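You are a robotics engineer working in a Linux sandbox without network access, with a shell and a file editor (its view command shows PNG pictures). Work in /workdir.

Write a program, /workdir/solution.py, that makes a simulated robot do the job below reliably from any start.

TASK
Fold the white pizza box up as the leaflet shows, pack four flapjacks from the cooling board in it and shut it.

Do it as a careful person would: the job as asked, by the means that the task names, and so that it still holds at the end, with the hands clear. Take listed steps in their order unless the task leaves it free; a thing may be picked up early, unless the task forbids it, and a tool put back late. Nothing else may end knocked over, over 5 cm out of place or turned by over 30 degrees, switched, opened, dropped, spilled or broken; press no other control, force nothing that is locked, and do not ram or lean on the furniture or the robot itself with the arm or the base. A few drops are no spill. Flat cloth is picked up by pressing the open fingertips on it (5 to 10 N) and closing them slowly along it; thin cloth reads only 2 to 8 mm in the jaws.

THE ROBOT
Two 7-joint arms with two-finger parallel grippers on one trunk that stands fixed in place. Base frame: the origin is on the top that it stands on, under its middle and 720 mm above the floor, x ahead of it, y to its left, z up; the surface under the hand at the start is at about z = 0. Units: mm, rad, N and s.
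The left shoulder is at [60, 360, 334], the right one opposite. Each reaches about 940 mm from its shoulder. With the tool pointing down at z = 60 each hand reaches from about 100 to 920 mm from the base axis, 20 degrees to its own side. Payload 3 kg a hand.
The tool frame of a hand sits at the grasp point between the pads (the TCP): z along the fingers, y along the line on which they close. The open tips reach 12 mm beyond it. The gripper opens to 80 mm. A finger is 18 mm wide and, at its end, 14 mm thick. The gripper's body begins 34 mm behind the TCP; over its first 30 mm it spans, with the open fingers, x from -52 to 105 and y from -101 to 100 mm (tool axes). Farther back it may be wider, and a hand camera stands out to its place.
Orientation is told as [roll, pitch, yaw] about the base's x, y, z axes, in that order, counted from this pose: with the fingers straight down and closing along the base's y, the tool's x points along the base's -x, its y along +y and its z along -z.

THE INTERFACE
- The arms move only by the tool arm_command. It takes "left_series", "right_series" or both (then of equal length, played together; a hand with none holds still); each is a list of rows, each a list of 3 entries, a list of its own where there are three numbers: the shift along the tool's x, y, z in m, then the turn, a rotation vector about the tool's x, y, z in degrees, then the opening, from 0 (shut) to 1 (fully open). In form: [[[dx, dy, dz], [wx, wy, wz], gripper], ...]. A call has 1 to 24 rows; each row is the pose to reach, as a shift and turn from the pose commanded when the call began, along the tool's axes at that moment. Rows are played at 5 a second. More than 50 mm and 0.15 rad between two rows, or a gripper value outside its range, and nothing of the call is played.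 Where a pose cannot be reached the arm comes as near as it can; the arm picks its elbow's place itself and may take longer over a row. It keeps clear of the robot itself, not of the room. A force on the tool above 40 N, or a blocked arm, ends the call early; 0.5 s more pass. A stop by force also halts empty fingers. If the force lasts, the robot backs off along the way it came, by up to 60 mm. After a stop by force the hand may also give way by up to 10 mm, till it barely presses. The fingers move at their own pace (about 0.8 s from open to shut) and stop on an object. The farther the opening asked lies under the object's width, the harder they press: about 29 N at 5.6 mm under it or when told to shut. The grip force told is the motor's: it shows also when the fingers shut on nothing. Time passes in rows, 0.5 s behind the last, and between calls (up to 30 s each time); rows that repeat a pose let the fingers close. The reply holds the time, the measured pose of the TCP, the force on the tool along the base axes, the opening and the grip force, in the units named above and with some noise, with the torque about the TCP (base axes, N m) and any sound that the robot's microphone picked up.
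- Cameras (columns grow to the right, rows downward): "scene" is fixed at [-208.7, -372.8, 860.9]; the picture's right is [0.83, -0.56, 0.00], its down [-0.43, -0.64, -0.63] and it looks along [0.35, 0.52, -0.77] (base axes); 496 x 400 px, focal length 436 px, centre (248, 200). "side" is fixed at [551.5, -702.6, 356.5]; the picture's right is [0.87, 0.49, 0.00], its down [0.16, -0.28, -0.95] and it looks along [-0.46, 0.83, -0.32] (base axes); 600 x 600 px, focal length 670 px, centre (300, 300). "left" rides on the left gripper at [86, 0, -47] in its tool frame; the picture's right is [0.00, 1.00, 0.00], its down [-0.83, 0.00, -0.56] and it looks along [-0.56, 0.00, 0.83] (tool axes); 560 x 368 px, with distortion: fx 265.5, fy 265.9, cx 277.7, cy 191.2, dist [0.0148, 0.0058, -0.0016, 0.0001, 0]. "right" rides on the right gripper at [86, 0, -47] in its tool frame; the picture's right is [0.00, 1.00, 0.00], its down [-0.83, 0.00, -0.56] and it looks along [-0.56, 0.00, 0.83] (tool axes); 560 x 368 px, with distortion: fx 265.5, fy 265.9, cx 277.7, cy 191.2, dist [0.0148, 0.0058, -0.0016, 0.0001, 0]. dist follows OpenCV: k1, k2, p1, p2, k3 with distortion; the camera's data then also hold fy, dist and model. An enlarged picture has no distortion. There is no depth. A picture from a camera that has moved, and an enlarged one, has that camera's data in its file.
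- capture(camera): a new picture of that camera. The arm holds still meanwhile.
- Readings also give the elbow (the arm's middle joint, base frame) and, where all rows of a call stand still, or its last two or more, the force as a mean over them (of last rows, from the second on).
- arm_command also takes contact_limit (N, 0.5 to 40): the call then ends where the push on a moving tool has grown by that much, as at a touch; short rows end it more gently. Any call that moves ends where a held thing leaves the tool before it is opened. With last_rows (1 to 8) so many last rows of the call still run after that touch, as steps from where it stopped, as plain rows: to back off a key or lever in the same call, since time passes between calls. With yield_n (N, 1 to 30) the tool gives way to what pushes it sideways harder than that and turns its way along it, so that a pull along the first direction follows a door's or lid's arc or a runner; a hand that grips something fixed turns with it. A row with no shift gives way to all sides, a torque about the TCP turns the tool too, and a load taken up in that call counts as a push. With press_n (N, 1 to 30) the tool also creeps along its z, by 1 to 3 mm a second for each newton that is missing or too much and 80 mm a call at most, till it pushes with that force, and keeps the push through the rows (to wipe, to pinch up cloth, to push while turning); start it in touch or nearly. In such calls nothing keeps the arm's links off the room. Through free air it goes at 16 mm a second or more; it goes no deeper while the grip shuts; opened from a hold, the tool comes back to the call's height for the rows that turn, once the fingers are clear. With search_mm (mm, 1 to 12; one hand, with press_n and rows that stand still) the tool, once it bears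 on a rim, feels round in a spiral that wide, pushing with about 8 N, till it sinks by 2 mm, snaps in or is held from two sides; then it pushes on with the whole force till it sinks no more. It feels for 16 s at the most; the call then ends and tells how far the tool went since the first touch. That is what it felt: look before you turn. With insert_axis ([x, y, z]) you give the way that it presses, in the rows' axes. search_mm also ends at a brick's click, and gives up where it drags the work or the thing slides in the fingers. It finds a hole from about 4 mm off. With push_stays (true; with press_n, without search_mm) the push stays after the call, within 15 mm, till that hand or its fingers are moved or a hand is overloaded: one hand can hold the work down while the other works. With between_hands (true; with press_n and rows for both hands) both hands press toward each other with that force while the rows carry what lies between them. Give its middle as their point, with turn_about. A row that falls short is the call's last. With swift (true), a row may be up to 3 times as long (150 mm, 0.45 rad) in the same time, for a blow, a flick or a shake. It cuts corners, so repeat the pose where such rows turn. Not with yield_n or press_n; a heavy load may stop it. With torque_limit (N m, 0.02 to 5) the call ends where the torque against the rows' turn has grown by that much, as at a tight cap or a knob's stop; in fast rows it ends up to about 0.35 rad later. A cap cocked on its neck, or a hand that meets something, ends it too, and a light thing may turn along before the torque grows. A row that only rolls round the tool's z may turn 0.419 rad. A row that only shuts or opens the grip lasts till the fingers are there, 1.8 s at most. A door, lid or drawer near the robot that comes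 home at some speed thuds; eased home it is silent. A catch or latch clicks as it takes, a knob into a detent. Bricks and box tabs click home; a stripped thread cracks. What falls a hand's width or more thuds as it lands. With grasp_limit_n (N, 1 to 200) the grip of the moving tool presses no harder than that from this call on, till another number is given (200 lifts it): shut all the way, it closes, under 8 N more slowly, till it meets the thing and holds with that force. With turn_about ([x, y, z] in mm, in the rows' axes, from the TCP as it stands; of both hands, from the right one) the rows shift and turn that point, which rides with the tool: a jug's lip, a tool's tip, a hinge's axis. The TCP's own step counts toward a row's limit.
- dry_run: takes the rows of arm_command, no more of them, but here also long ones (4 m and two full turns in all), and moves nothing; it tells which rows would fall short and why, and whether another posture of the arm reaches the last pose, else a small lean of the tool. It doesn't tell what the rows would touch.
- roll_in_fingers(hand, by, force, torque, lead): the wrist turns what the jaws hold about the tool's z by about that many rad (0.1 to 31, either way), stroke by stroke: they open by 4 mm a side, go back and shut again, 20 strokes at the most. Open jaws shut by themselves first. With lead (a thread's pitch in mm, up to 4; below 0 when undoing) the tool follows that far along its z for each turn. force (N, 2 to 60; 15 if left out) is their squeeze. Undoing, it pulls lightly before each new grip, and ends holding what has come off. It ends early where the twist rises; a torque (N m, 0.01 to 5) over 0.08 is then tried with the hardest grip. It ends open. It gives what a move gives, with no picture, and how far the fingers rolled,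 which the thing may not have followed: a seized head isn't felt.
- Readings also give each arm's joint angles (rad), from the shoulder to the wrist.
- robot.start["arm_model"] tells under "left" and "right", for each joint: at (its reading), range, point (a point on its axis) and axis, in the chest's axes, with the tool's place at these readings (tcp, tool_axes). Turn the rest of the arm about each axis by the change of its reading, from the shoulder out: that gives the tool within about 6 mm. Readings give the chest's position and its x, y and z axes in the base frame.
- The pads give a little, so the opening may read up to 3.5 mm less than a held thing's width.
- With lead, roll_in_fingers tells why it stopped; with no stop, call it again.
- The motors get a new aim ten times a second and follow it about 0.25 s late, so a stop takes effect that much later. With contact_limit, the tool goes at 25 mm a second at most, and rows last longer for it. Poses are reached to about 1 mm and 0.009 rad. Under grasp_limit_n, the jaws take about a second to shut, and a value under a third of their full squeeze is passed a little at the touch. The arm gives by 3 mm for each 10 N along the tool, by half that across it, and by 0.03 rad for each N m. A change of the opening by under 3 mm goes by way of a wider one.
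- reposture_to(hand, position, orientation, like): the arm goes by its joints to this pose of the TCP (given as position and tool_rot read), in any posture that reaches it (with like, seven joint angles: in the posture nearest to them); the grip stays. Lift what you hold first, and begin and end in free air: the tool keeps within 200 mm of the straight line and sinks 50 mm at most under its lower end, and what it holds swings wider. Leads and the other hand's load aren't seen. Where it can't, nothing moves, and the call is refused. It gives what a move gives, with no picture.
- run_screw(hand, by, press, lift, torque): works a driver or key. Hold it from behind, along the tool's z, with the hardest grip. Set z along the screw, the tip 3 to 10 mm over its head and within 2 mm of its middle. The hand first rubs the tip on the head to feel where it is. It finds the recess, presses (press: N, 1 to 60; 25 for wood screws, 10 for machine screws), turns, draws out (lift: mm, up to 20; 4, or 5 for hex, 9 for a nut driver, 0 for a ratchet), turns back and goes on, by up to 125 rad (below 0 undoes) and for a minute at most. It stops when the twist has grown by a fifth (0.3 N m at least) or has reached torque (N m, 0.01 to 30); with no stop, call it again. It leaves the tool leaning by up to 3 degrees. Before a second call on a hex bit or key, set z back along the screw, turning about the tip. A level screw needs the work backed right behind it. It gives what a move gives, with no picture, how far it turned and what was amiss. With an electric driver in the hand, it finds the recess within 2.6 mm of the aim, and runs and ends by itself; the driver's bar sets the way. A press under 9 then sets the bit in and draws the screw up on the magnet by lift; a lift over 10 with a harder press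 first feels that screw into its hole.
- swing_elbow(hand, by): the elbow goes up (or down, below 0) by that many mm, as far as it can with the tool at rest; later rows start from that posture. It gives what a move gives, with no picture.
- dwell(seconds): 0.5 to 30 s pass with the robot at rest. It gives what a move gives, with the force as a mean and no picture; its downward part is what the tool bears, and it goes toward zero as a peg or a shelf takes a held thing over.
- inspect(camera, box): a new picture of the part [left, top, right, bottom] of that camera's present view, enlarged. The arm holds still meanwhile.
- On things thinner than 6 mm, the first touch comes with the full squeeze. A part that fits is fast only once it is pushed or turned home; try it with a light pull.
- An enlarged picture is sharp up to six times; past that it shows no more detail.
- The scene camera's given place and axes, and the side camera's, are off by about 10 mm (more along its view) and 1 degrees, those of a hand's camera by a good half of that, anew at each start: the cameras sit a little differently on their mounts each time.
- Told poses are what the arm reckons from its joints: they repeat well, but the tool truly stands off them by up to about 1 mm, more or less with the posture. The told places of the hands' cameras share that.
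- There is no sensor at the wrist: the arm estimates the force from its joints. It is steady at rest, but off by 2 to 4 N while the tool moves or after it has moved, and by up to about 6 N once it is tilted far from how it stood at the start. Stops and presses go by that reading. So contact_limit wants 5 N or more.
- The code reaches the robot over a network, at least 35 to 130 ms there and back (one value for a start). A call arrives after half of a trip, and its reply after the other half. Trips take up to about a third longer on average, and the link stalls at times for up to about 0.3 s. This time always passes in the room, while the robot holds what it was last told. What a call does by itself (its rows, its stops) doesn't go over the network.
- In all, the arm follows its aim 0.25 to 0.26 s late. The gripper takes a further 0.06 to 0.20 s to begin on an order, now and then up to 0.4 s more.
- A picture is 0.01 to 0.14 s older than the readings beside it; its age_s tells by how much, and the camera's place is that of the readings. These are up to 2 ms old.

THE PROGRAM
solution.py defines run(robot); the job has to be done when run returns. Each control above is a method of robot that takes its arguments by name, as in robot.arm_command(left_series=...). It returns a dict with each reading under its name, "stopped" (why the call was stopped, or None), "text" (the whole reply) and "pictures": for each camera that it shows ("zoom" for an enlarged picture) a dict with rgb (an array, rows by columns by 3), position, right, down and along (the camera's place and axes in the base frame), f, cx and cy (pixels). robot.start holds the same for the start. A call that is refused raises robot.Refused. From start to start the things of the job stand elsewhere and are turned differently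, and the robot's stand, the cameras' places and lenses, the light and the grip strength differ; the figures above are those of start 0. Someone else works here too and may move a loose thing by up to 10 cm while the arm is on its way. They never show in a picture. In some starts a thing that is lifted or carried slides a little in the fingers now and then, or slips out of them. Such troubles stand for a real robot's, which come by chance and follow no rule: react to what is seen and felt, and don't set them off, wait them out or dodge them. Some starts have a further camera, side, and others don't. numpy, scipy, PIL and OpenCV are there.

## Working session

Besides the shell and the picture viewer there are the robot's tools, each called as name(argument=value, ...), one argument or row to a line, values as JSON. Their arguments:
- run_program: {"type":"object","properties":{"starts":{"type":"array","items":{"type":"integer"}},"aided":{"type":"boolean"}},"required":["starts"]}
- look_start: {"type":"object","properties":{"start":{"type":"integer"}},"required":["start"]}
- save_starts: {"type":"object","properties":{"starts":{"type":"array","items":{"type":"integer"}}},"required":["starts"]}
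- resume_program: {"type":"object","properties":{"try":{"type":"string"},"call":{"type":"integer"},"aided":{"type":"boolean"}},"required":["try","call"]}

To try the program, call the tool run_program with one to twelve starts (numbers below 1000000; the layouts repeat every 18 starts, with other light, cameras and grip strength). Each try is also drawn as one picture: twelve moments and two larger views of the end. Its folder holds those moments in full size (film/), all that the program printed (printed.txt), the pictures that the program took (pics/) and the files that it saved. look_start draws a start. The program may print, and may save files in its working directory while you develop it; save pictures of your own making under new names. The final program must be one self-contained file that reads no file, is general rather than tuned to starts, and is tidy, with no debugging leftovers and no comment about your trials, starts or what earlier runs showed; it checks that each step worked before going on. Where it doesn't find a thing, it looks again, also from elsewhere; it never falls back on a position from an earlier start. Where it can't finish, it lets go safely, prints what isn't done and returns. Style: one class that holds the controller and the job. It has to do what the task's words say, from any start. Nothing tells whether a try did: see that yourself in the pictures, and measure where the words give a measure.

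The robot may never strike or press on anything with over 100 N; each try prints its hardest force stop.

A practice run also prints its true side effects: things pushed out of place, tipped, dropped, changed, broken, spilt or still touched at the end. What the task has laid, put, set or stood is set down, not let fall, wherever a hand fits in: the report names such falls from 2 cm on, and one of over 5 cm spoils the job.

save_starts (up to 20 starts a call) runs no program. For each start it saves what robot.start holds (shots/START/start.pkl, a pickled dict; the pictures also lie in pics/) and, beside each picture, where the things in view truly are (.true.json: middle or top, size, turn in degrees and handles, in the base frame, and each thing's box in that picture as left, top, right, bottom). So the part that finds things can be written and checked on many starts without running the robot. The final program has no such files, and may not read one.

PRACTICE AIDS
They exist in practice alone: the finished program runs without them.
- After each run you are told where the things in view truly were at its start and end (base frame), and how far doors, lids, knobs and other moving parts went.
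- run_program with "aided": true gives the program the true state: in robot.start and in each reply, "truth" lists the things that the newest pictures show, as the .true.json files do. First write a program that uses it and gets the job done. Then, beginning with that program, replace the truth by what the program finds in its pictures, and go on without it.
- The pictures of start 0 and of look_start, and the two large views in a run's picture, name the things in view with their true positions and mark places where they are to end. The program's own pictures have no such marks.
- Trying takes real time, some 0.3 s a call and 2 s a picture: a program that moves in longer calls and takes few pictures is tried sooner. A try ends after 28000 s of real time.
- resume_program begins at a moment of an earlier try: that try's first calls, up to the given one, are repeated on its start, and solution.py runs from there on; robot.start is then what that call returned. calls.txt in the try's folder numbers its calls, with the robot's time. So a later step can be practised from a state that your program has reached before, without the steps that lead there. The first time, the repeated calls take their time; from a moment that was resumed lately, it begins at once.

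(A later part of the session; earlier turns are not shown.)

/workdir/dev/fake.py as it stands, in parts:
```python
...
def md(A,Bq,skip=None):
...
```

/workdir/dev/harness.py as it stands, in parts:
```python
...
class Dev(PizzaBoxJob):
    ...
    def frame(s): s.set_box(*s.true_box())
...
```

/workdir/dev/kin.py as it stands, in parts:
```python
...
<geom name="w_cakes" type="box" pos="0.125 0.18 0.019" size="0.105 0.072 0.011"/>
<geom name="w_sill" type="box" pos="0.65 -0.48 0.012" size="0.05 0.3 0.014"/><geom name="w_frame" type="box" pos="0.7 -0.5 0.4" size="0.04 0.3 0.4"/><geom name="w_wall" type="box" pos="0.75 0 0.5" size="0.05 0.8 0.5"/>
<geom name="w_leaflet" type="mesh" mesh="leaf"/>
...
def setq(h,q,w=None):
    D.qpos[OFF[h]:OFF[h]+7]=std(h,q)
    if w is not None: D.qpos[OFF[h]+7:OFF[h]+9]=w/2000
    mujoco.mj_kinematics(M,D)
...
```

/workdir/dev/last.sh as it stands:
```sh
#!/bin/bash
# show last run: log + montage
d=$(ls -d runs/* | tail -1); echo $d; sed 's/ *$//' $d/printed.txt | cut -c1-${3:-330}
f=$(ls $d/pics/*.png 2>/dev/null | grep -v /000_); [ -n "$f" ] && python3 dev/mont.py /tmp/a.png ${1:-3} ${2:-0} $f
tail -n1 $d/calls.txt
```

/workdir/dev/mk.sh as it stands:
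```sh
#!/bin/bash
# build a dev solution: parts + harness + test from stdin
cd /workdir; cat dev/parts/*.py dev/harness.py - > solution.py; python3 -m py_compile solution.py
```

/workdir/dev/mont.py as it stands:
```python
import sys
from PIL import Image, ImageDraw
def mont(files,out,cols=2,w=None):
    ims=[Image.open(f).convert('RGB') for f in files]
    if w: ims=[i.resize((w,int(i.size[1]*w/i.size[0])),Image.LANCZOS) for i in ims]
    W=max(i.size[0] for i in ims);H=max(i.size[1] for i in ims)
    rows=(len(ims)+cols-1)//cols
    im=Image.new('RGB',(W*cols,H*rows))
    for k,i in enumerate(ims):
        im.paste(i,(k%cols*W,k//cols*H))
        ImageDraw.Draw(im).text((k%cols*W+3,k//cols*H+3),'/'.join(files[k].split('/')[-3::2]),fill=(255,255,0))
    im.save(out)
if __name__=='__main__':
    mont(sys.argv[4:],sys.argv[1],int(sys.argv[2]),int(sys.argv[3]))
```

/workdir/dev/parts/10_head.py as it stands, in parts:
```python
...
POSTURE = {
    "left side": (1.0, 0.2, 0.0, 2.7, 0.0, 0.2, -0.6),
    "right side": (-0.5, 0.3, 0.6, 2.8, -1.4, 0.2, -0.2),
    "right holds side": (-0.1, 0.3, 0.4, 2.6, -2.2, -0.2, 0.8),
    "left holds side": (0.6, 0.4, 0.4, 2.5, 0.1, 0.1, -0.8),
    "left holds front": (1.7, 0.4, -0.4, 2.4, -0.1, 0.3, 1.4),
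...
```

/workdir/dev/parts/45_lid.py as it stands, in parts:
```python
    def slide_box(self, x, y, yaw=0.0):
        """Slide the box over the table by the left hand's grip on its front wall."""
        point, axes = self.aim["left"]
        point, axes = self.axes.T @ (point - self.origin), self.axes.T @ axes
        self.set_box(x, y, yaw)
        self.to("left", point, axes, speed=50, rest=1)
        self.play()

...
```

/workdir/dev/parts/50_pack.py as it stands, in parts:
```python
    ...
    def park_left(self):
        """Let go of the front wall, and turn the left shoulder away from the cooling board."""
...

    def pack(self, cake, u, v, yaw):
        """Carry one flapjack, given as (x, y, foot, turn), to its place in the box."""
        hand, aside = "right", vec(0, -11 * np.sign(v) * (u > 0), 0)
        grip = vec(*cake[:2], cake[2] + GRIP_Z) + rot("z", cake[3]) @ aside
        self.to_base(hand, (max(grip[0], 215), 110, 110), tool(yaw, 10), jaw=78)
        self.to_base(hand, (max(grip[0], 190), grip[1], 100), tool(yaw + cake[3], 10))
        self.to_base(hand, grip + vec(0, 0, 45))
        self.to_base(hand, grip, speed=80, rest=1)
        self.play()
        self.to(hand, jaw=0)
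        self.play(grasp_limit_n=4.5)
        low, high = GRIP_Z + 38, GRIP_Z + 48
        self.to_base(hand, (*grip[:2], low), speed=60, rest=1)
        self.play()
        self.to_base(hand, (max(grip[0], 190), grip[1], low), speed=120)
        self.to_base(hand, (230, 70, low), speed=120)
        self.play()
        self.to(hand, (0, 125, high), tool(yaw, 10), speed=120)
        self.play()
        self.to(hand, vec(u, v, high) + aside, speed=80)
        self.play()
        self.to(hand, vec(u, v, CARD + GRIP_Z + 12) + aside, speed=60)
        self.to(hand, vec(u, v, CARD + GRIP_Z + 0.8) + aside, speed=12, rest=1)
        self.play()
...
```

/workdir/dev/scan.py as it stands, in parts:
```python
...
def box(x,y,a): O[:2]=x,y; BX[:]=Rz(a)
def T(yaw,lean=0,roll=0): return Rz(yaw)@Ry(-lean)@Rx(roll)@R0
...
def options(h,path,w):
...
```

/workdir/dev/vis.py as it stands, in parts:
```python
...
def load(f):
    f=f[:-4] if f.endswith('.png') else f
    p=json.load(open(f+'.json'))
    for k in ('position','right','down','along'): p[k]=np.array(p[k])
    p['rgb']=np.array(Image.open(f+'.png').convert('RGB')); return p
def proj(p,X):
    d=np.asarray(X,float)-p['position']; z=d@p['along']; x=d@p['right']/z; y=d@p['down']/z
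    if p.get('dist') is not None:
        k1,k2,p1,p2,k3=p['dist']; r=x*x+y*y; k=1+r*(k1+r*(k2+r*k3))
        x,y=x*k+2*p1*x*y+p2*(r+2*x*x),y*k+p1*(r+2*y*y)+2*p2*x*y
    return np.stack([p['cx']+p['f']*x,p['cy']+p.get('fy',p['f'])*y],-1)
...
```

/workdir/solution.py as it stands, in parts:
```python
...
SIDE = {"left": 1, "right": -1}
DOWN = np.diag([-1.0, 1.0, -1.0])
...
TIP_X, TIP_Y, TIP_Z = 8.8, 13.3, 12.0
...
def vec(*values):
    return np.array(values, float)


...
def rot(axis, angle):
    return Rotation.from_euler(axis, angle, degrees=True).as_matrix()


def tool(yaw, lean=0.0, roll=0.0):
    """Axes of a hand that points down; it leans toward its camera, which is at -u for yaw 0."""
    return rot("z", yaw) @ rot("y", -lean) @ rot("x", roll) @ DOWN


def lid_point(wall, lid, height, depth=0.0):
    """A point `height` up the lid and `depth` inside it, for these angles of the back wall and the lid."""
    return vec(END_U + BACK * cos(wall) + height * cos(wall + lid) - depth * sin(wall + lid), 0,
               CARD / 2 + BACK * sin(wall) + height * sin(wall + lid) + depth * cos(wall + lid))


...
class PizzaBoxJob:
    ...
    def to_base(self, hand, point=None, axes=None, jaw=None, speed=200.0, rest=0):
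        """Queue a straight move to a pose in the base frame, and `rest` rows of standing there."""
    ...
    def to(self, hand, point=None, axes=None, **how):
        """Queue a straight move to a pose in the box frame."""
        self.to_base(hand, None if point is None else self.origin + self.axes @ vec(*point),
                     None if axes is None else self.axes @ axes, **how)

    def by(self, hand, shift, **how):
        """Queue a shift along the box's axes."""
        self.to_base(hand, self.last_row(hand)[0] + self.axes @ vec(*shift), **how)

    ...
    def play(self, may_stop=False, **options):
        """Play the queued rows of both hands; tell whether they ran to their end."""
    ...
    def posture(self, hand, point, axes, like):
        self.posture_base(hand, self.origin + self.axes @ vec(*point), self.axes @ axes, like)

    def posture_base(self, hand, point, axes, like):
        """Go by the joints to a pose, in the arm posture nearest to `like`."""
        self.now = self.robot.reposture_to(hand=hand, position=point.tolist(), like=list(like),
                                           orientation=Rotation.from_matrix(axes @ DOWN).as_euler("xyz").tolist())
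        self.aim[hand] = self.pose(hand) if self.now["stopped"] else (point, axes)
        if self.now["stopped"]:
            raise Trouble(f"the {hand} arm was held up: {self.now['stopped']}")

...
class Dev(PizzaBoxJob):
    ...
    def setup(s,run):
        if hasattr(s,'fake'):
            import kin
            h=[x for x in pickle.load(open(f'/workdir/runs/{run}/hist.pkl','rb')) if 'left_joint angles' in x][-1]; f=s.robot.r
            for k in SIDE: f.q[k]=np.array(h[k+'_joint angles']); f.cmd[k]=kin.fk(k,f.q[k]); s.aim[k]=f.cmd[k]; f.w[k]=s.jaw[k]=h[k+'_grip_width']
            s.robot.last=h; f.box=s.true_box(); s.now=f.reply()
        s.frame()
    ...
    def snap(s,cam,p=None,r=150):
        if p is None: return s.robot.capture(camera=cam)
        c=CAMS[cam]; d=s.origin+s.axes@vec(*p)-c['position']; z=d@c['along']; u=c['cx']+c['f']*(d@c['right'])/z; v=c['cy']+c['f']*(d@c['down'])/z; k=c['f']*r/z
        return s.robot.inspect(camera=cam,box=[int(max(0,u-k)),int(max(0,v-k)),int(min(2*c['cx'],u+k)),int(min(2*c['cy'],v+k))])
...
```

resume_program(
  try="051_start14",
  call=204,
  aided=true,
)

```text
start 14: the program ran to its end; ended at 498 s after 41 calls; force stops 0; side effects: none; picture: runs/053_start14/film.png
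truly, at the start (base frame, mm): white pizza box middle [148.0, -130.0, 2.0], turned -84.0 degrees; flapjack middle [98.0, 226.0, 19.0], turned -84.0 degrees; white pizza box inside top [150.0, -129.0, 3.0], turned -84.0 degrees; flapjack middle [202.0, 134.0, 19.0], turned -83.0 degrees; flapjack middle [98.0, 134.0, 19.0], turned -87.0 degrees; flapjack middle [202.0, 226.0, 19.0], turned -91.0 degrees; leaflet middle [466.0, 284.0, 133.0], turned -88.0 degrees; white pizza box lid flap middle [434.0, -99.0, 2.0], turned to 0.0 degrees (shut 90.0, open 0.0); white pizza box left lid wing middle [337.0, -22.0, 2.0], turned to 0.0 degrees (shut 90.0, open 0.0); white pizza box lid middle [343.0, -108.0, 2.0], turned to 0.0 degrees (shut 90.0, open 0.0)
truly, at the end (base frame, mm): white pizza box middle [370.0, -146.0, 2.0], turned -90.0 degrees; flapjack middle [336.0, -172.0, 14.0], turned -88.0 degrees; white pizza box inside top [372.0, -146.0, 3.0], turned -90.0 degrees; flapjack middle [336.0, -120.0, 14.0], turned -90.0 degrees; flapjack middle [98.0, 134.0, 19.0], turned -87.0 degrees; flapjack middle [96.0, 226.0, 19.0], turned -84.0 degrees; cooling board middle [150.0, 180.0, 4.0], turned -90.0 degrees; white pizza box left side middle [370.0, -69.0, 21.0], turned to 88.4 degrees (shut 90.0, open 0.0); white pizza box wall top middle [291.0, -146.0, 40.0], turned to 78.4 degrees (shut 90.0, open 0.0); white pizza box front wall middle [288.0, -146.0, 21.0], turned to 89.3 degrees (shut 90.0, open 0.0); leaflet middle [466.0, 284.0, 133.0], turned -88.0 degrees; white pizza box inner wall middle [295.0, -146.0, 22.0], turned to 100.3 degrees (shut 90.0, open 0.0); white pizza box left back ear middle [452.0, -91.0, 21.0], turned to 81.1 degrees (shut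 90.0, open 0.0); white pizza box left lid wing middle [528.0, -66.0, 84.0], turned to 55.2 degrees (shut 90.0, open 0.0); white pizza box back wall middle [470.0, -146.0, 8.0], turned to 19.7 degrees (shut 90.0, open 0.0); white pizza box right side middle [370.0, -223.0, 21.0], turned to 88.4 degrees (shut 90.0, open 0.0)
truly, parts that move: white pizza box lid flap turns from 90 (shut) to 0 (open) degrees: 0 at the start, 0 to 0 on the way, 0 at the end; white pizza box left lid wing turns from 90 (shut) to 0 (open) degrees: 0 at the start, 0 to 55.2 on the way, 55.2 at the end; white pizza box lid turns from 90 (shut) to 0 (open) degrees: 0 at the start, 0 to 0 on the way, 0 at the end; white pizza box wall top turns from 90 (shut) to 0 (open) degrees: 78.4 at the start, 78.4 to 78.4 on the way, 78.4 at the end; white pizza box left side turns from 90 (shut) to 0 (open) degrees: 88.4 at the start, 88.4 to 88.4 on the way, 88.4 at the end; white pizza box inner wall turns from 90 (shut) to 0 (open) degrees: 100.3 at the start, 100.3 to 100.3 on the way, 100.3 at the end; white pizza box front wall turns from 90 (shut) to 0 (open) degrees: 89.3 at the start, 89.3 to 89.3 on the way, 89.3 at the end; white pizza box left back ear turns from 90 (shut) to 0 (open) degrees: 81.1 at the start, 81.1 to 81.1 on the way, 81.1 at the end
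```

```bash
cd /workdir; dev/last.sh 3 0 500
```

```text
runs/053_start14
1 test  t495 R[-170.2  275.9  100.5] F[ 0 -1  0] w76.3 BOX(370,-146,2 y0 t0) bw=20 cake(-272,280,19 y3 t0) cake(-274,372,19 y6 t0) cake(-34,-26,14 y2 t0) cake(-34,26,14 y0 t0) fw=89 iw=100 lbe=81 llw=55 ls=88 rs=88 wt=78
0  213b 213b | 177b 219b | 228b 228b | 177b 234b
48  207b 207b | 216b 216b | 222b 222b | 231b 231b
98  207b 207b | 216b 216b | 225b 225b | 231b 231b
125  216b 216b | 225b 225b | 231b 231b | 240b 240b
152  234b 237b | 243b 243b | 252b 252b | 258b 252b
right hand would fall short: row 22, 23, 24 (row 22: the arm would meet the robot's body; short by 5.0 mm and 0.0 rad; no clear posture reaches the last pose from here; it does with the tool turned by [0.0, 0.471, 0.209] rad about the base axes)

245 498.2 s dry_run
```

```bash
cd /workdir/dev; sed -i 's/def pack(self, cake, u, v, yaw):/def pack(self, cake, u, v, yaw=90, lean=0):/; s/tool(yaw, 10)/tool(yaw, lean)/; s/tool(yaw + cake\[3\], 10)/tool(yaw + cake[3], lean)/' parts/50_pack.py; cat > parts/55_shut.py <<'E'
    # ---- shutting ----

    def wing_pose(self, hand, wall, lid, v, rise=0.0):
        """The pose that puts one corner of the shut fingers on the far end of a wing."""
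        sign = SIDE[hand]
        axes = rot("y", np.interp(wall + lid, (50, 150), (-10, 10))) @ tool(-78 * sign, 10)
        return lid_point(wall, lid, 125, 20) + vec(0, sign * v, rise) - axes @ vec(-TIP_X, -sign * TIP_Y, TIP_Z), axes

    def lower_lid(self):
        """Squeeze both wings in, and bring the lid down by them until they are between the sides."""
        def both(*where, **how):
            for hand in SIDE:
                self.to(hand, *self.wing_pose(hand, *where), **how)

        both(20, 32, 98, speed=100, rest=1)
        both(20, 32, 72.5, speed=25, rest=1)
        self.play()
        path = np.array([(20, 32), (33, 45), (45, 55), (60, 62), (75, 67), (90, 69), (94, 72)])
        for step in np.linspace(0, 6, 37)[1:]:
            both(*(np.interp(step, range(7), part) for part in path.T), 72.5)
            if step % 1 == 0:
                self.play()

E
./mk.sh <<'E'
def test(j):
    j.setup('053_start14'); j.jaw['left']=20
    j.pack((98,134,8,3),36,-26)
    j.to('right',(20,-100,200),jaw=0); j.play(grasp_limit_n=200)
    j.posture('right',*j.wing_pose('right',20,32,98,70),(-1.2,0.5,1.4,2.4,-0.6,0.6,-0.8))
    j.posture_base('left',vec(500,620,400),DOWN,(0,-.2,-.5,2.1,-.1,1.2,-.5))
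    j.to_base('left',(520,300,400)); j.to_base('left',(480,-50,380),tool(-78,10),jaw=0); j.play()
    j.posture('left',*j.wing_pose('left',20,32,98,120),(1.0,0.4,-0.2,2.0,0.2,0.6,-0.8))
    j.lower_lid()
    j.snap('side',(0,0,40),150); j.snap('scene',(0,0,40),150)
    for h in SIDE: j.by(h,(0,SIDE[h]*15,3),speed=20); j.by(h,(0,0,60))
    j.play()
    j.snap('side',(0,0,40),150); j.snap('scene',(0,0,40),150)
E
python3 fake.py 2 14 | cut -c1-150; python3 -c "
import pickle; print(list(pickle.load(open('/workdir/shots/14/start.pkl','rb'))['pictures']))"; grep -n "snap" ../runs/049_start14/solution.py | tail -2
```

```text
   3 pack 498 r  arms 90 left_l0 right_bbox | world 14 right_cam w_bracket | j4 0.68  [ 0.45  0.87  0.95  2.23 -1.21  0.73  0.66]
   4 pack 500 r  arms 90 left_l0 right_bbox | world 14 right_cam w_bracket | j4 0.81  [ 0.45  0.87  0.95  2.23 -1.21  0.73  0.66]
   5 pack 503 r  arms 90 left_l0 right_bbox | world 14 right_cam w_bracket | j4 0.78  [ 0.39  0.82  1.02  2.26 -1.14  0.76  0.62]
   7 pack 506 r  arms 93 left_l0 right_bbox | world 38 right_cam w_bracket | j4 0.63  [ 0.02  0.73  1.03  2.4  -1.16  0.67  0.35]
   9 pack 508 r  arms 99   | world 10 right_hand w_leaflet | j4 0.60  [-0.35  0.67  1.04  2.43 -1.1   0.65  0.01]
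  12 pack 510 r  arms 99   | world 65 right_bbox w_leaflet | j4 0.42  [-0.77  0.54  1.08  2.61 -1.11  0.53 -0.27]
  14 pack 513 r  arms 99   | world 55 right_hand w_table | j4 0.44  [-0.6   0.65  0.88  2.55 -1.31  0.5  -0.13]
  15 pack 515 r  arms 99   | world 55 right_hand w_table | j4 0.49  [-0.6   0.65  0.88  2.55 -1.31  0.5  -0.13]
  17 pack 527 r  arms 99   | world 70 right_hand w_table | j4 0.35  [-0.6   0.39  1.33  2.66 -0.81  0.53 -0.12]
  19 test 624 r  arms 99   | world 99   | j4 0.24  [-1.75  0.81  1.98  2.79 -0.92  0.99 -0.58]
  22 test 625 r POST arms 99   | world 10 right_hand w_frame | j4 0.25  [-1.4   0.44  1.52  2.48 -0.62  0.49 -0.78]
  25 test 626 l POST arms 99   | world 81 left_t2 w_leaflet | j3 0.59  [-0.   -0.17 -0.5   2.07 -0.09  1.23 -0.46]
  30 test 627 l  arms 99   | world 99   | j4 0.80  [ 0.61  0.01  0.14  1.97  0.12  1.02 -0.67]
  33 test 628 l POST arms 99   | world 20 left_cam w_leaflet | j4 0.98  [ 0.96  0.24 -0.3   2.05  0.14  0.6  -0.8 ]
  36 lower_lid 545 l  arms 77 left_bbox right_bbox | world -15 left_cam w_leaflet | j4 0.55  [ 0.93  0.49 -0.22  2.02  0.25  0.38 -0.85]
  36 lower_lid 545 r  arms 77 left_bbox right_bbox | world -15 left_cam w_leaflet | j4 0.55  [-0.94  0.45  1.06  2.45 -0.78  0.32 -0.62]
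  38 lower_lid 550 l  arms 77 left_bbox right_bbox | world 1 left_l5c w_leaflet | j4 0.43  [ 0.98  0.36 -0.21  2.15  0.26  0.46 -0.81]
  38 lower_lid 550 r  arms 77 left_bbox right_bbox | world 1 left_l5c w_leaflet | j4 0.43  [-1.33  0.4   1.47  2.61 -0.61  0.43 -0.71]
  40 lower_lid 550 l  arms 77 left_bbox right_bbox | world 11 left_cam w_leaflet | j4 0.32  [ 1.    0.28 -0.18  2.24  0.3   0.49 -0.78]
  40 lower_lid 550 r  arms 77 left_bbox right_bbox | world 11 left_cam w_leaflet | j4 0.32  [-1.56  0.44  1.7   2.72 -0.61  0.5  -0.69]
  41 lower_lid 550 l  arms 77 left_bbox right_bbox | world 16 left_cam w_leaflet | j4 0.21  [ 1.02  0.26 -0.13  2.32  0.37  0.48 -0.79]
  41 lower_lid 550 r  arms 77 left_bbox right_bbox | world 16 left_cam w_leaflet | j4 0.21  [-1.64  0.47  1.75  2.82 -0.62  0.51 -0.66]
  43 lower_lid 550 l  arms 77 left_bbox right_bbox | world 39 left_cam w_leaflet | j4 0.15  [ 1.01  0.29 -0.07  2.36  0.48  0.46 -0.84]
  43 lower_lid 550 r  arms 77 left_bbox right_bbox | world 39 left_cam w_leaflet | j4 0.15  [-1.54  0.43  1.64  2.89 -0.6   0.45 -0.66]
  45 lower_lid 550 l  arms 77 left_bbox right_bbox | world 49 left_cam w_leaflet | j4 0.11  [ 0.99  0.36 -0.01  2.38  0.58  0.4  -0.89]
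  45 lower_lid 550 r  arms 77 left_bbox right_bbox | world 49 left_cam w_leaflet | j4 0.11  [-1.27  0.36  1.35  2.93 -0.58  0.31 -0.68]
  47 lower_lid 550 l  arms 77 left_bbox right_bbox | world 47 left_cam w_leaflet | j4 0.11  [ 0.99  0.4   0.01  2.38  0.61  0.36 -0.92]
  47 lower_lid 550 r  arms 77 left_bbox right_bbox | world 47 left_cam w_leaflet | j4 0.11  [-1.07  0.35  1.15  2.93 -0.61  0.24 -0.66]
  49 test 632 l  arms 85 left_bbox right_bbox | world 41 left_cam w_leaflet | j4 0.07  [ 1.01  0.2  -0.05  2.45  0.5   0.48 -0.82]
  49 test 632 r  arms 85 left_bbox right_bbox | world 41 left_cam w_leaflet | j4 0.07  [-1.81  0.52  1.85  2.97 -0.63  0.55 -0.67]
time 49
['scene', 'right', 'left', 'side']
506:    def snap(s,cam,p=None,r=150):
530:    j.snap('side',(150,0,70),150)
```

```bash
cd /workdir/dev; cat > s.py <<'E'
from scan import *
import sys
def lp(w,l,h,d=0): return V(81.5+38.5*cs(w)+h*cs(w+l)-d*sn(w+l),0,1.5+38.5*sn(w)+h*sn(w+l)+d*cs(w+l))
b=[float(a) for a in sys.argv[1:]]; box(*b[:3]); print('BOX',b)
def pose(s,w,l,v):
    A=Ry(np.interp(w+l,(50,140),(-10,16) if s<0 else (-8,0)))@T(-s*(b[3] if s>0 else 80),6)
    return lp(w,l,125,20)+V(0,s*v,0)-A@V(-8.8,-s*13.3,12),A
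P=((20,32,96),(20,32,72),(35,45,72),(50,55,72),(75,65,72),(92,73,72))
for h,s in(('left',1),('right',-1)):
    A=options(h,[pose(s,*p) for p in P],0); A.sort(key=lambda a:-min(a[1],.4)*100-min(a[2][0],40))
    for Q,m,c in A[:2]: print('  ',h,round(m,2),c,Q[0].round(1).tolist(),Q[-1].round(1).tolist())
    if A: setq(h,A[0][0][-1],0)
print(md(G['left'],G['right']))
E
for b in "370 -165 0 60" "370 -155 0 50" "375 -160 -4 55" "375 -170 4 55" "385 -150 -8 50"; do python3 s.py $b > "/tmp/o_$b" & done; wait; cat /tmp/o_*; rm /tmp/o_*
```

```text
BOX [370.0, -155.0, 0.0, 50.0]
   left 0.63 (13, 'left_l5c', 'w_leaflet') [0.3, 0.5, 0.4, 2.0, -0.5, 0.5, 0.2] [0.5, 0.4, 0.4, 2.4, -0.6, 0.3, 0.6]
   left 0.71 (13, 'left_l6a', 'w_leaflet') [-0.2, 0.8, 1.0, 2.0, -1.1, 0.8, 0.5] [-0.1, 0.7, 1.0, 2.3, -1.2, 0.6, 1.0]
   right 0.29 (8, 'right_hand', 'w_frame') [1.6, 0.9, -1.4, 2.4, 1.4, 0.9, -2.1] [2.0, 0.8, -1.4, 2.8, 1.3, 1.1, -2.0]
   right 0.28 (8, 'right_hand', 'w_frame') [-1.3, 1.0, 1.4, 2.4, -1.4, 0.9, -0.4] [-1.4, 1.0, 1.3, 2.8, -1.2, 1.0, -0.3]
(-21, 'left_l6b', 'right_l5b')
BOX [370.0, -165.0, 0.0, 60.0]
   left 0.66 (15, 'left_l5c', 'w_leaflet') [0.3, 0.5, 0.4, 2.0, -0.5, 0.5, -0.0] [0.5, 0.4, 0.4, 2.4, -0.6, 0.3, 0.4]
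   left 0.74 (15, 'left_l6a', 'w_leaflet') [-0.2, 0.8, 1.0, 1.9, -1.1, 0.8, 0.3] [-0.1, 0.7, 1.0, 2.3, -1.2, 0.6, 0.8]
   right 0.28 (8, 'right_hand', 'w_frame') [1.6, 0.9, -1.4, 2.4, 1.4, 0.9, -2.2] [1.9, 0.8, -1.4, 2.8, 1.3, 1.1, -2.0]
   right 0.27 (8, 'right_hand', 'w_frame') [-1.3, 1.0, 1.4, 2.4, -1.4, 0.9, -0.4] [-1.4, 1.0, 1.3, 2.8, -1.2, 1.0, -0.3]
(-20, 'left_l6b', 'right_l5b')
BOX [375.0, -160.0, -4.0, 55.0]
   left 0.66 (15, 'left_l6a', 'w_leaflet') [-0.3, 1.0, 1.2, 1.9, -1.3, 1.0, 0.4] [-0.3, 1.0, 1.2, 2.3, -1.4, 0.9, 0.8]
   left 0.64 (13, 'left_l5c', 'w_leaflet') [0.5, 0.5, 0.2, 2.0, -0.3, 0.5, -0.1] [0.7, 0.4, 0.2, 2.4, -0.3, 0.3, 0.2]
   right 0.27 (10, 'right_hand', 'w_frame') [1.6, 0.9, -1.4, 2.4, 1.4, 0.9, -2.1] [2.0, 0.8, -1.4, 2.8, 1.3, 1.1, -1.9]
   right 0.26 (10, 'right_hand', 'w_frame') [-1.3, 1.0, 1.4, 2.4, -1.4, 0.9, -0.3] [-1.4, 1.0, 1.3, 2.8, -1.2, 0.9, -0.2]
(-10, 'left_l6b', 'right_l5b')
BOX [375.0, -170.0, 4.0, 55.0]
   left 0.71 (16, 'left_l6a', 'w_leaflet') [0.1, 0.6, 0.6, 2.0, -0.7, 0.6, 0.3] [0.4, 0.5, 0.6, 2.3, -0.8, 0.4, 0.7]
   left 0.73 (16, 'left_l6a', 'w_leaflet') [-0.1, 0.6, 0.8, 2.0, -0.9, 0.6, 0.4] [0.2, 0.6, 0.8, 2.3, -1.0, 0.5, 0.8]
   right 0.31 (-4, 'right_hand', 'w_frame') [1.6, 1.0, -1.4, 2.3, 1.4, 1.0, -2.2] [1.9, 0.9, -1.4, 2.7, 1.3, 1.2, -2.1]
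   right 0.3 (-4, 'right_hand', 'w_frame') [-1.3, 1.1, 1.4, 2.3, -1.4, 0.9, -0.5] [-1.4, 1.0, 1.3, 2.7, -1.2, 1.0, -0.4]
(-36, 'left_l6b', 'right_l5b')
BOX [385.0, -150.0, -8.0, 50.0]
   left 0.63 (12, 'left_l5c', 'w_leaflet') [0.5, 0.5, 0.2, 1.9, -0.3, 0.5, -0.1] [0.7, 0.4, 0.2, 2.4, -0.3, 0.3, 0.2]
   left 0.62 (10, 'left_l5c', 'w_leaflet') [0.7, 0.5, -0.0, 1.9, -0.1, 0.5, -0.3] [0.9, 0.4, 0.1, 2.4, -0.1, 0.2, -0.0]
   right 0.22 (40, 'right_hand', 'w_frame') [1.0, 0.3, -0.8, 2.5, 0.7, 0.3, -1.6] [1.5, 0.2, -1.0, 2.8, 0.8, 0.5, -1.6]
   right 0.29 (8, 'right_hand', 'w_frame') [1.6, 0.9, -1.4, 2.4, 1.4, 0.9, -2.0] [2.0, 0.8, -1.4, 2.7, 1.4, 1.1, -1.8]
(22, 'left_l6b', 'right_l5c')
```

```bash
cd /workdir/dev; cat > /tmp/p.py <<'E'
import sys; sys.path.insert(0,'/workdir/dev')
from vis import *
ims=[]
L=sorted((load(f'/workdir/shots/{s}/pics/000_right')['position'][1],s) for s in range(18))[:6]
for _,s in L:
    p=load(f'/workdir/shots/{s}/pics/000_right'); im=p['rgb'].copy()
    for x,c in((660,(255,0,0)),(700,(0,255,0)),(750,(0,0,255))):
        for y in range(-500,101,50):
            u=proj(p,[x,y,25 if y<-170 else 0]); cv2.circle(im,tuple(int(a) for a in u),2,c,-1)
    cv2.putText(im,str(s),(5,15),0,.5,(255,255,0)); ims.append(im)
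Image.fromarray(np.vstack([np.hstack(ims[:3]),np.hstack(ims[3:])])).save('/tmp/a.png')
E
python3 /tmp/p.py
```

```text
(no output)
```

View /tmp/a.png

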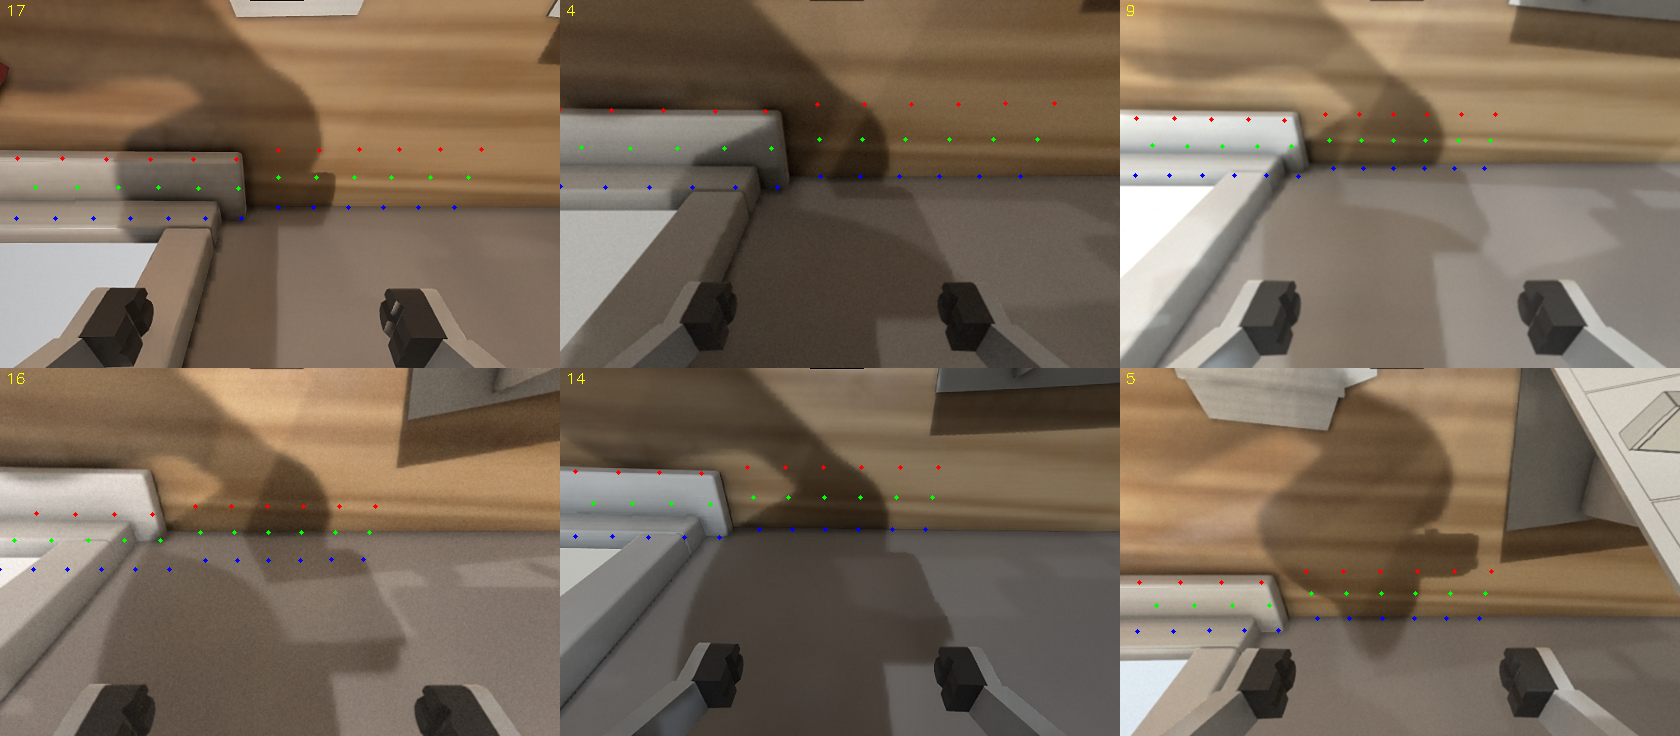

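```bash
cd /workdir/dev; sed -i 's/name="w_frame" type="box" pos="0.7 /name="w_frame" type="box" pos="0.71 /' kin.py
python3 - <<'E'
s=open('parts/55_shut.py').read()
s=s.replace('''        axes = rot("y", np.interp(wall + lid, (50, 150), (-10, 10))) @ tool(-78 * sign, 10)''','''        yaw, rolls = {"left": (-60, (-8, 0)), "right": (80, (-10, 16))}[hand]
        axes = rot("y", np.interp(wall + lid, (50, 140), rolls)) @ tool(yaw, 6)''').replace("(90, 69), (94, 72)","(88, 69), (93, 72)")
open('parts/55_shut.py','w').write(s)
s=open('parts/50_pack.py').read()
s=s.replace("(230, 70, low)","(215, 40, low)")
open('parts/50_pack.py','w').write(s)
E
./mk.sh <<'E'
def test(j):
    j.setup('049_start14'); j.jaw['left']=0
    j.by('right',(-60,0,70)); j.play()
    j.slide_box(374,-168,0)
    j.park_left()
    j.to_base('right',(350,-50,260)); j.play()
    j.posture_base('right',vec(260,30,200),tool(90,10),POSTURE['right packs'])
    if not hasattr(j,'fake'): j.frame()
    j.pack((202,134,8,7),-19,-26)
    j.pack((202,226,8,-1),-19,26)
    j.pack((98,134,8,3),36,-26)
    j.pack((98,226,8,6),36,26,90,10)
    j.to('right',(40,-80,220),jaw=0); j.play(grasp_limit_n=200)
    j.posture('right',*j.wing_pose('right',20,32,98,70),(-1.2,0.5,1.4,2.4,-0.6,0.6,-0.8))
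    j.posture_base('left',vec(500,620,400),DOWN,(0,-.2,-.5,2.1,-.1,1.2,-.5))
    j.to_base('left',(520,300,400)); j.to_base('left',(480,-70,380),tool(-60,6),jaw=0); j.play()
    j.posture('left',*j.wing_pose('left',20,32,98,120),(.6,0.4,0.1,2.0,-0.2,0.6,-0.2))
    j.lower_lid()
    j.snap('side',(0,0,40),150); j.snap('scene',(0,0,40),150)
    for h in SIDE: j.by(h,(0,SIDE[h]*15,3),speed=20); j.by(h,(30,0,60))
    j.play()
    j.snap('side',(0,0,40),150); j.snap('scene',(0,0,40),150)
E
python3 fake.py 1 14 | cut -c1-150
```

```text
  84 pack 498 r  arms 29 left_l0 right_bbox | world -19 right_l5a w_pole | j3 0.18  [-1.1  -0.69  2.68  2.12  0.96  0.35 -0.87]
  85 pack 500 r  arms 29 left_l0 right_bbox | world -19 right_l5a w_pole | j3 0.18  [-1.1  -0.69  2.68  2.12  0.96  0.35 -0.87]
  87 pack 503 r  arms 29 left_l0 right_bbox | world -17 right_l5a w_pole | j3 0.20  [-1.04 -0.62  2.62  2.15  0.89  0.39 -0.82]
  90 pack 506 r  arms 35 left_l0 right_bbox | world 1 right_l5a w_pole | j3 0.16  [-1.34 -0.35  2.71  2.58  1.19  0.21 -1.44]
time 131
```

resume_program(
  try="049_start14",
  call=165,
  aided=true,
)

```text
start 14: the program ran to its end; ended at 541 s after 58 calls; force stops 1, the hardest at 41 N; side effects: bake box right dust is still touched; bake box lid is still touched; bake box flap is still touched; bake box left dust is still touched; picture: runs/054_start14/film.png
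truly, at the start (base frame, mm): white pizza box middle [148.0, -130.0, 2.0], turned -84.0 degrees; flapjack middle [98.0, 226.0, 19.0], turned -84.0 degrees; white pizza box inside top [150.0, -129.0, 3.0], turned -84.0 degrees; flapjack middle [202.0, 134.0, 19.0], turned -83.0 degrees; flapjack middle [98.0, 134.0, 19.0], turned -87.0 degrees; flapjack middle [202.0, 226.0, 19.0], turned -91.0 degrees; leaflet middle [466.0, 284.0, 133.0], turned -88.0 degrees; white pizza box lid flap middle [434.0, -99.0, 2.0], turned to 0.0 degrees (shut 90.0, open 0.0); white pizza box left lid wing middle [337.0, -22.0, 2.0], turned to 0.0 degrees (shut 90.0, open 0.0); white pizza box lid middle [343.0, -108.0, 2.0], turned to 0.0 degrees (shut 90.0, open 0.0)
truly, at the end (base frame, mm): white pizza box middle [366.0, -168.0, 2.0], turned -91.0 degrees; flapjack middle [330.0, -192.0, 14.0], turned -91.0 degrees; white pizza box inside top [368.0, -168.0, 3.0], turned -91.0 degrees; flapjack middle [329.0, -142.0, 14.0], turned -92.0 degrees; flapjack middle [391.0, -195.0, 14.0], turned -98.0 degrees; flapjack middle [392.0, -142.0, 14.0], turned -84.0 degrees; white pizza box right lid wing middle [391.0, -241.0, 80.0], turned to 90.3 degrees (shut 90.0, open 0.0); white pizza box left lid wing middle [393.0, -96.0, 81.0], turned to 87.3 degrees (shut 90.0, open 0.0); white pizza box left side middle [367.0, -92.0, 21.0], turned to 90.7 degrees (shut 90.0, open 0.0); white pizza box right side middle [365.0, -244.0, 21.0], turned to 92.0 degrees (shut 90.0, open 0.0); white pizza box lid middle [404.0, -169.0, 89.0], turned to 67.1 degrees (shut 90.0, open 0.0); white pizza box lid flap middle [333.0, -168.0, 139.0], turned to 51.6 degrees (shut 90.0, open 0.0); white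 pizza box left front ear middle [288.0, -115.0, 20.0], turned to 89.5 degrees (shut 90.0, open 0.0); white pizza box wall top middle [287.0, -167.0, 40.0], turned to 78.4 degrees (shut 90.0, open 0.0); white pizza box right back ear middle [444.0, -223.0, 20.0], turned to 88.7 degrees (shut 90.0, open 0.0); white pizza box inner wall middle [291.0, -167.0, 22.0], turned to 100.3 degrees (shut 90.0, open 0.0)
truly, parts that move: white pizza box lid flap turns from 90 (shut) to 0 (open) degrees: 0 at the start, 0 to 51.6 on the way, 51.6 at the end; white pizza box left lid wing turns from 90 (shut) to 0 (open) degrees: 0 at the start, 0 to 92 on the way, 87.3 at the end; white pizza box lid turns from 90 (shut) to 0 (open) degrees: 0 at the start, 0 to 67.1 on the way, 67.1 at the end; white pizza box left front ear turns from 90 (shut) to 0 (open) degrees: 89.5 at the start, 89.5 to 89.5 on the way, 89.5 at the end; white pizza box front wall turns from 90 (shut) to 0 (open) degrees: 89.8 at the start, 89.3 to 89.8 on the way, 89.3 at the end; white pizza box inner wall turns from 90 (shut) to 0 (open) degrees: 100.5 at the start, 100.3 to 100.6 on the way, 100.3 at the end; white pizza box wall top turns from 90 (shut) to 0 (open) degrees: 80.1 at the start, 78.4 to 80.1 on the way, 78.4 at the end; white pizza box left side turns from 90 (shut) to 0 (open) degrees: 88.4 at the start, 88.4 to 90.7 on the way, 90.7 at the end
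```

```bash
cd /workdir; dev/last.sh 4 480 | awk '!/ pack /||/cake.*,14 |stop|OOR|BOX/'
```

```text
runs/054_start14
1 test  t406 R[180.9 -21.2 277.7] F[1 0 1] w30.6 BOX(321,-161,2 y-20 t0) bw=19 cake(-212,236,19 y26 t0) cake(-243,323,19 y18 t0) cake(-310,201,19 y22 t0) cake(-341,287,19 y25 t0) fw=90 iw=100 lbe=81 lf=48 lfe=90 ls=88 rbe=79 rs=88 wt=80
2 slide_box  t407 L[-78.7  42.2  20.8] F[0 1 1] w9.4 BOX(373,-169,2 y0 t0)
3 park_left  t413 L[ 92.5 335.2 390.7] F[0 0 0] w20.2 l=32 llw=55 rlw=56 wt=78
4 park_left  t416 L[126.5 788.4 398.9] F[ 1 -1  1] w20.2
5 park_left repo t420 L[126.2 788.3 400.1] F[ 2 -1  1] w20.2
6 test  t422 R[-23.1 118.8 260.7] F[1 0 0] w30.6
7 test repo t424 R[-114.   198.3  199.7] F[ 0 -1  1] w30.6
18 pack  t448 R[-53.3 119.2 110.4] F[1 0 1] w0.0 cake(-35,-25,14 y0 t0)
25 pack  t465 R[-19.1  25.8  20.8] F[ 0 -1  0] w50.4 cake(-20,26,14 y0 t0)
29 pack  t473 R[-53.4 118.9 109.9] F[0 0 0] w0.0 cake(-35,25,14 y0 t0)
36 pack  t490 R[ 35.7 -15.3  21.3] F[1 1 2] w50.4 cake(35,-26,14 y0 t0)
46 pack  t513 R[36.  15.  21.2] F[ 0 -1  0] w58.3 cake(-37,25,14 y-1 t0)
48 test  t518 R[ 39.5 -80.  220.2] F[-1  0  1] w0.0
49 test repo t519 R[ 187.9 -110.   208. ] F[1 0 1] w0.0
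50 test repo t523 L[126.9 789.6 399.5] F[1 0 0] w20.2
51 test  t528 L[107.   99.  379.8] F[0 0 2] w0.0
52 test repo t529 L[183.6 113.7 257.3] F[-1  1  0] w0.0
53 lower_lid  t532 L[184.8  89.1 137.5] F[1 5 3] w0.0 R[188.3 -85.6 137.9] F[ 0 -4  0] w0.0 BOX(374,-171,2 y1 t0) bw=17 cake(-34,-28,14 y1 t0) cake(-37,23,14 y0 t0) cake(35,25,14 y1 t0) l=34 llw=92 rlw=87
54 lower_lid  t534 L[125.9  88.8 160.4] F[1 4 1] w0.0 R[131.1 -85.6 160.1] F[ 1 -3 -1] w0.0 bw=30 cake(35,-28,14 y1 t0) l=46 llw=89 rbe=80 rlw=90
55 lower_lid  t536 L[ 72.7  88.6 160. ] F[3 4 2] w0.0 R[ 79.5 -85.6 158.4] F[ 1 -4  0] w0.0 BOX(372,-171,2 y1 t0) bw=42 cake(-36,-28,14 y1 t0) cake(-39,22,14 y0 t0) cake(33,25,14 y1 t0) l=56 lbe=84 llw=88 rbe=83 rlw=91
56 lower_lid  t538 L[ 23.6  88.7 141.5] F[2 3 2] w0.0 R[ 31.2 -85.8 139. ] F[ 1 -3 -1] w0.0 BOX(370,-170,2 y1 t0) bw=55 cake(-41,23,14 y0 t0) cake(33,-27,14 y2 t0) l=64 lbe=86 rbe=85
57 lower_lid  t540 L[-13.1  88.5 111.2] F[-1  2  2] w0.0 R[ -4.9 -85.1 108.2] F[ 1 -4  3] w0.0 BOX(367,-169,2 y1 t0) bw~68 cake(-41,-26,14 y1 t0) cake(-44,25,14 y0 t0) cake(24,-26,14 y-3 t0) cake(24,27,14 y4 t0) l=67 lbe=118 ls=90 rbe=119 rs=90
58 lower_lid  t541 L[-25.6  88.4  94.1] F[-1  3  1] w0.0 R[-13.8 -84.4 101.4] F[ 0 -4  3] w13.7 BOX(366,-168,2 y-1 t0) bw~70 cake(-43,-23,14 y-1 t0) cake(-44,27,14 y-2 t0) cake(18,-26,14 y-8 t0) cake(19,27,14 y6 t0) lbe=99 lf=52 rbe=89 rs=92 stopped in row 5 (right hand): the force on the tool passed its limit at 41 N (the readi
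Traceback (most recent call last):
  File "solution.py", line 551, in lower_lid
    self.play()
    ~~~~~~~~~^^
  File "solution.py", line 169, in play
    raise Trouble(f"the {' and '.join(parts)} hand was held up: {stop}")
<run_path>.Trouble: the left and right hand was held up: stopped in row 5 (right hand): the force on the tool passed its limit at 41 N (the readings are from after the stop); the commanded pose is now the measured one

223 541.1 s arm_command
```

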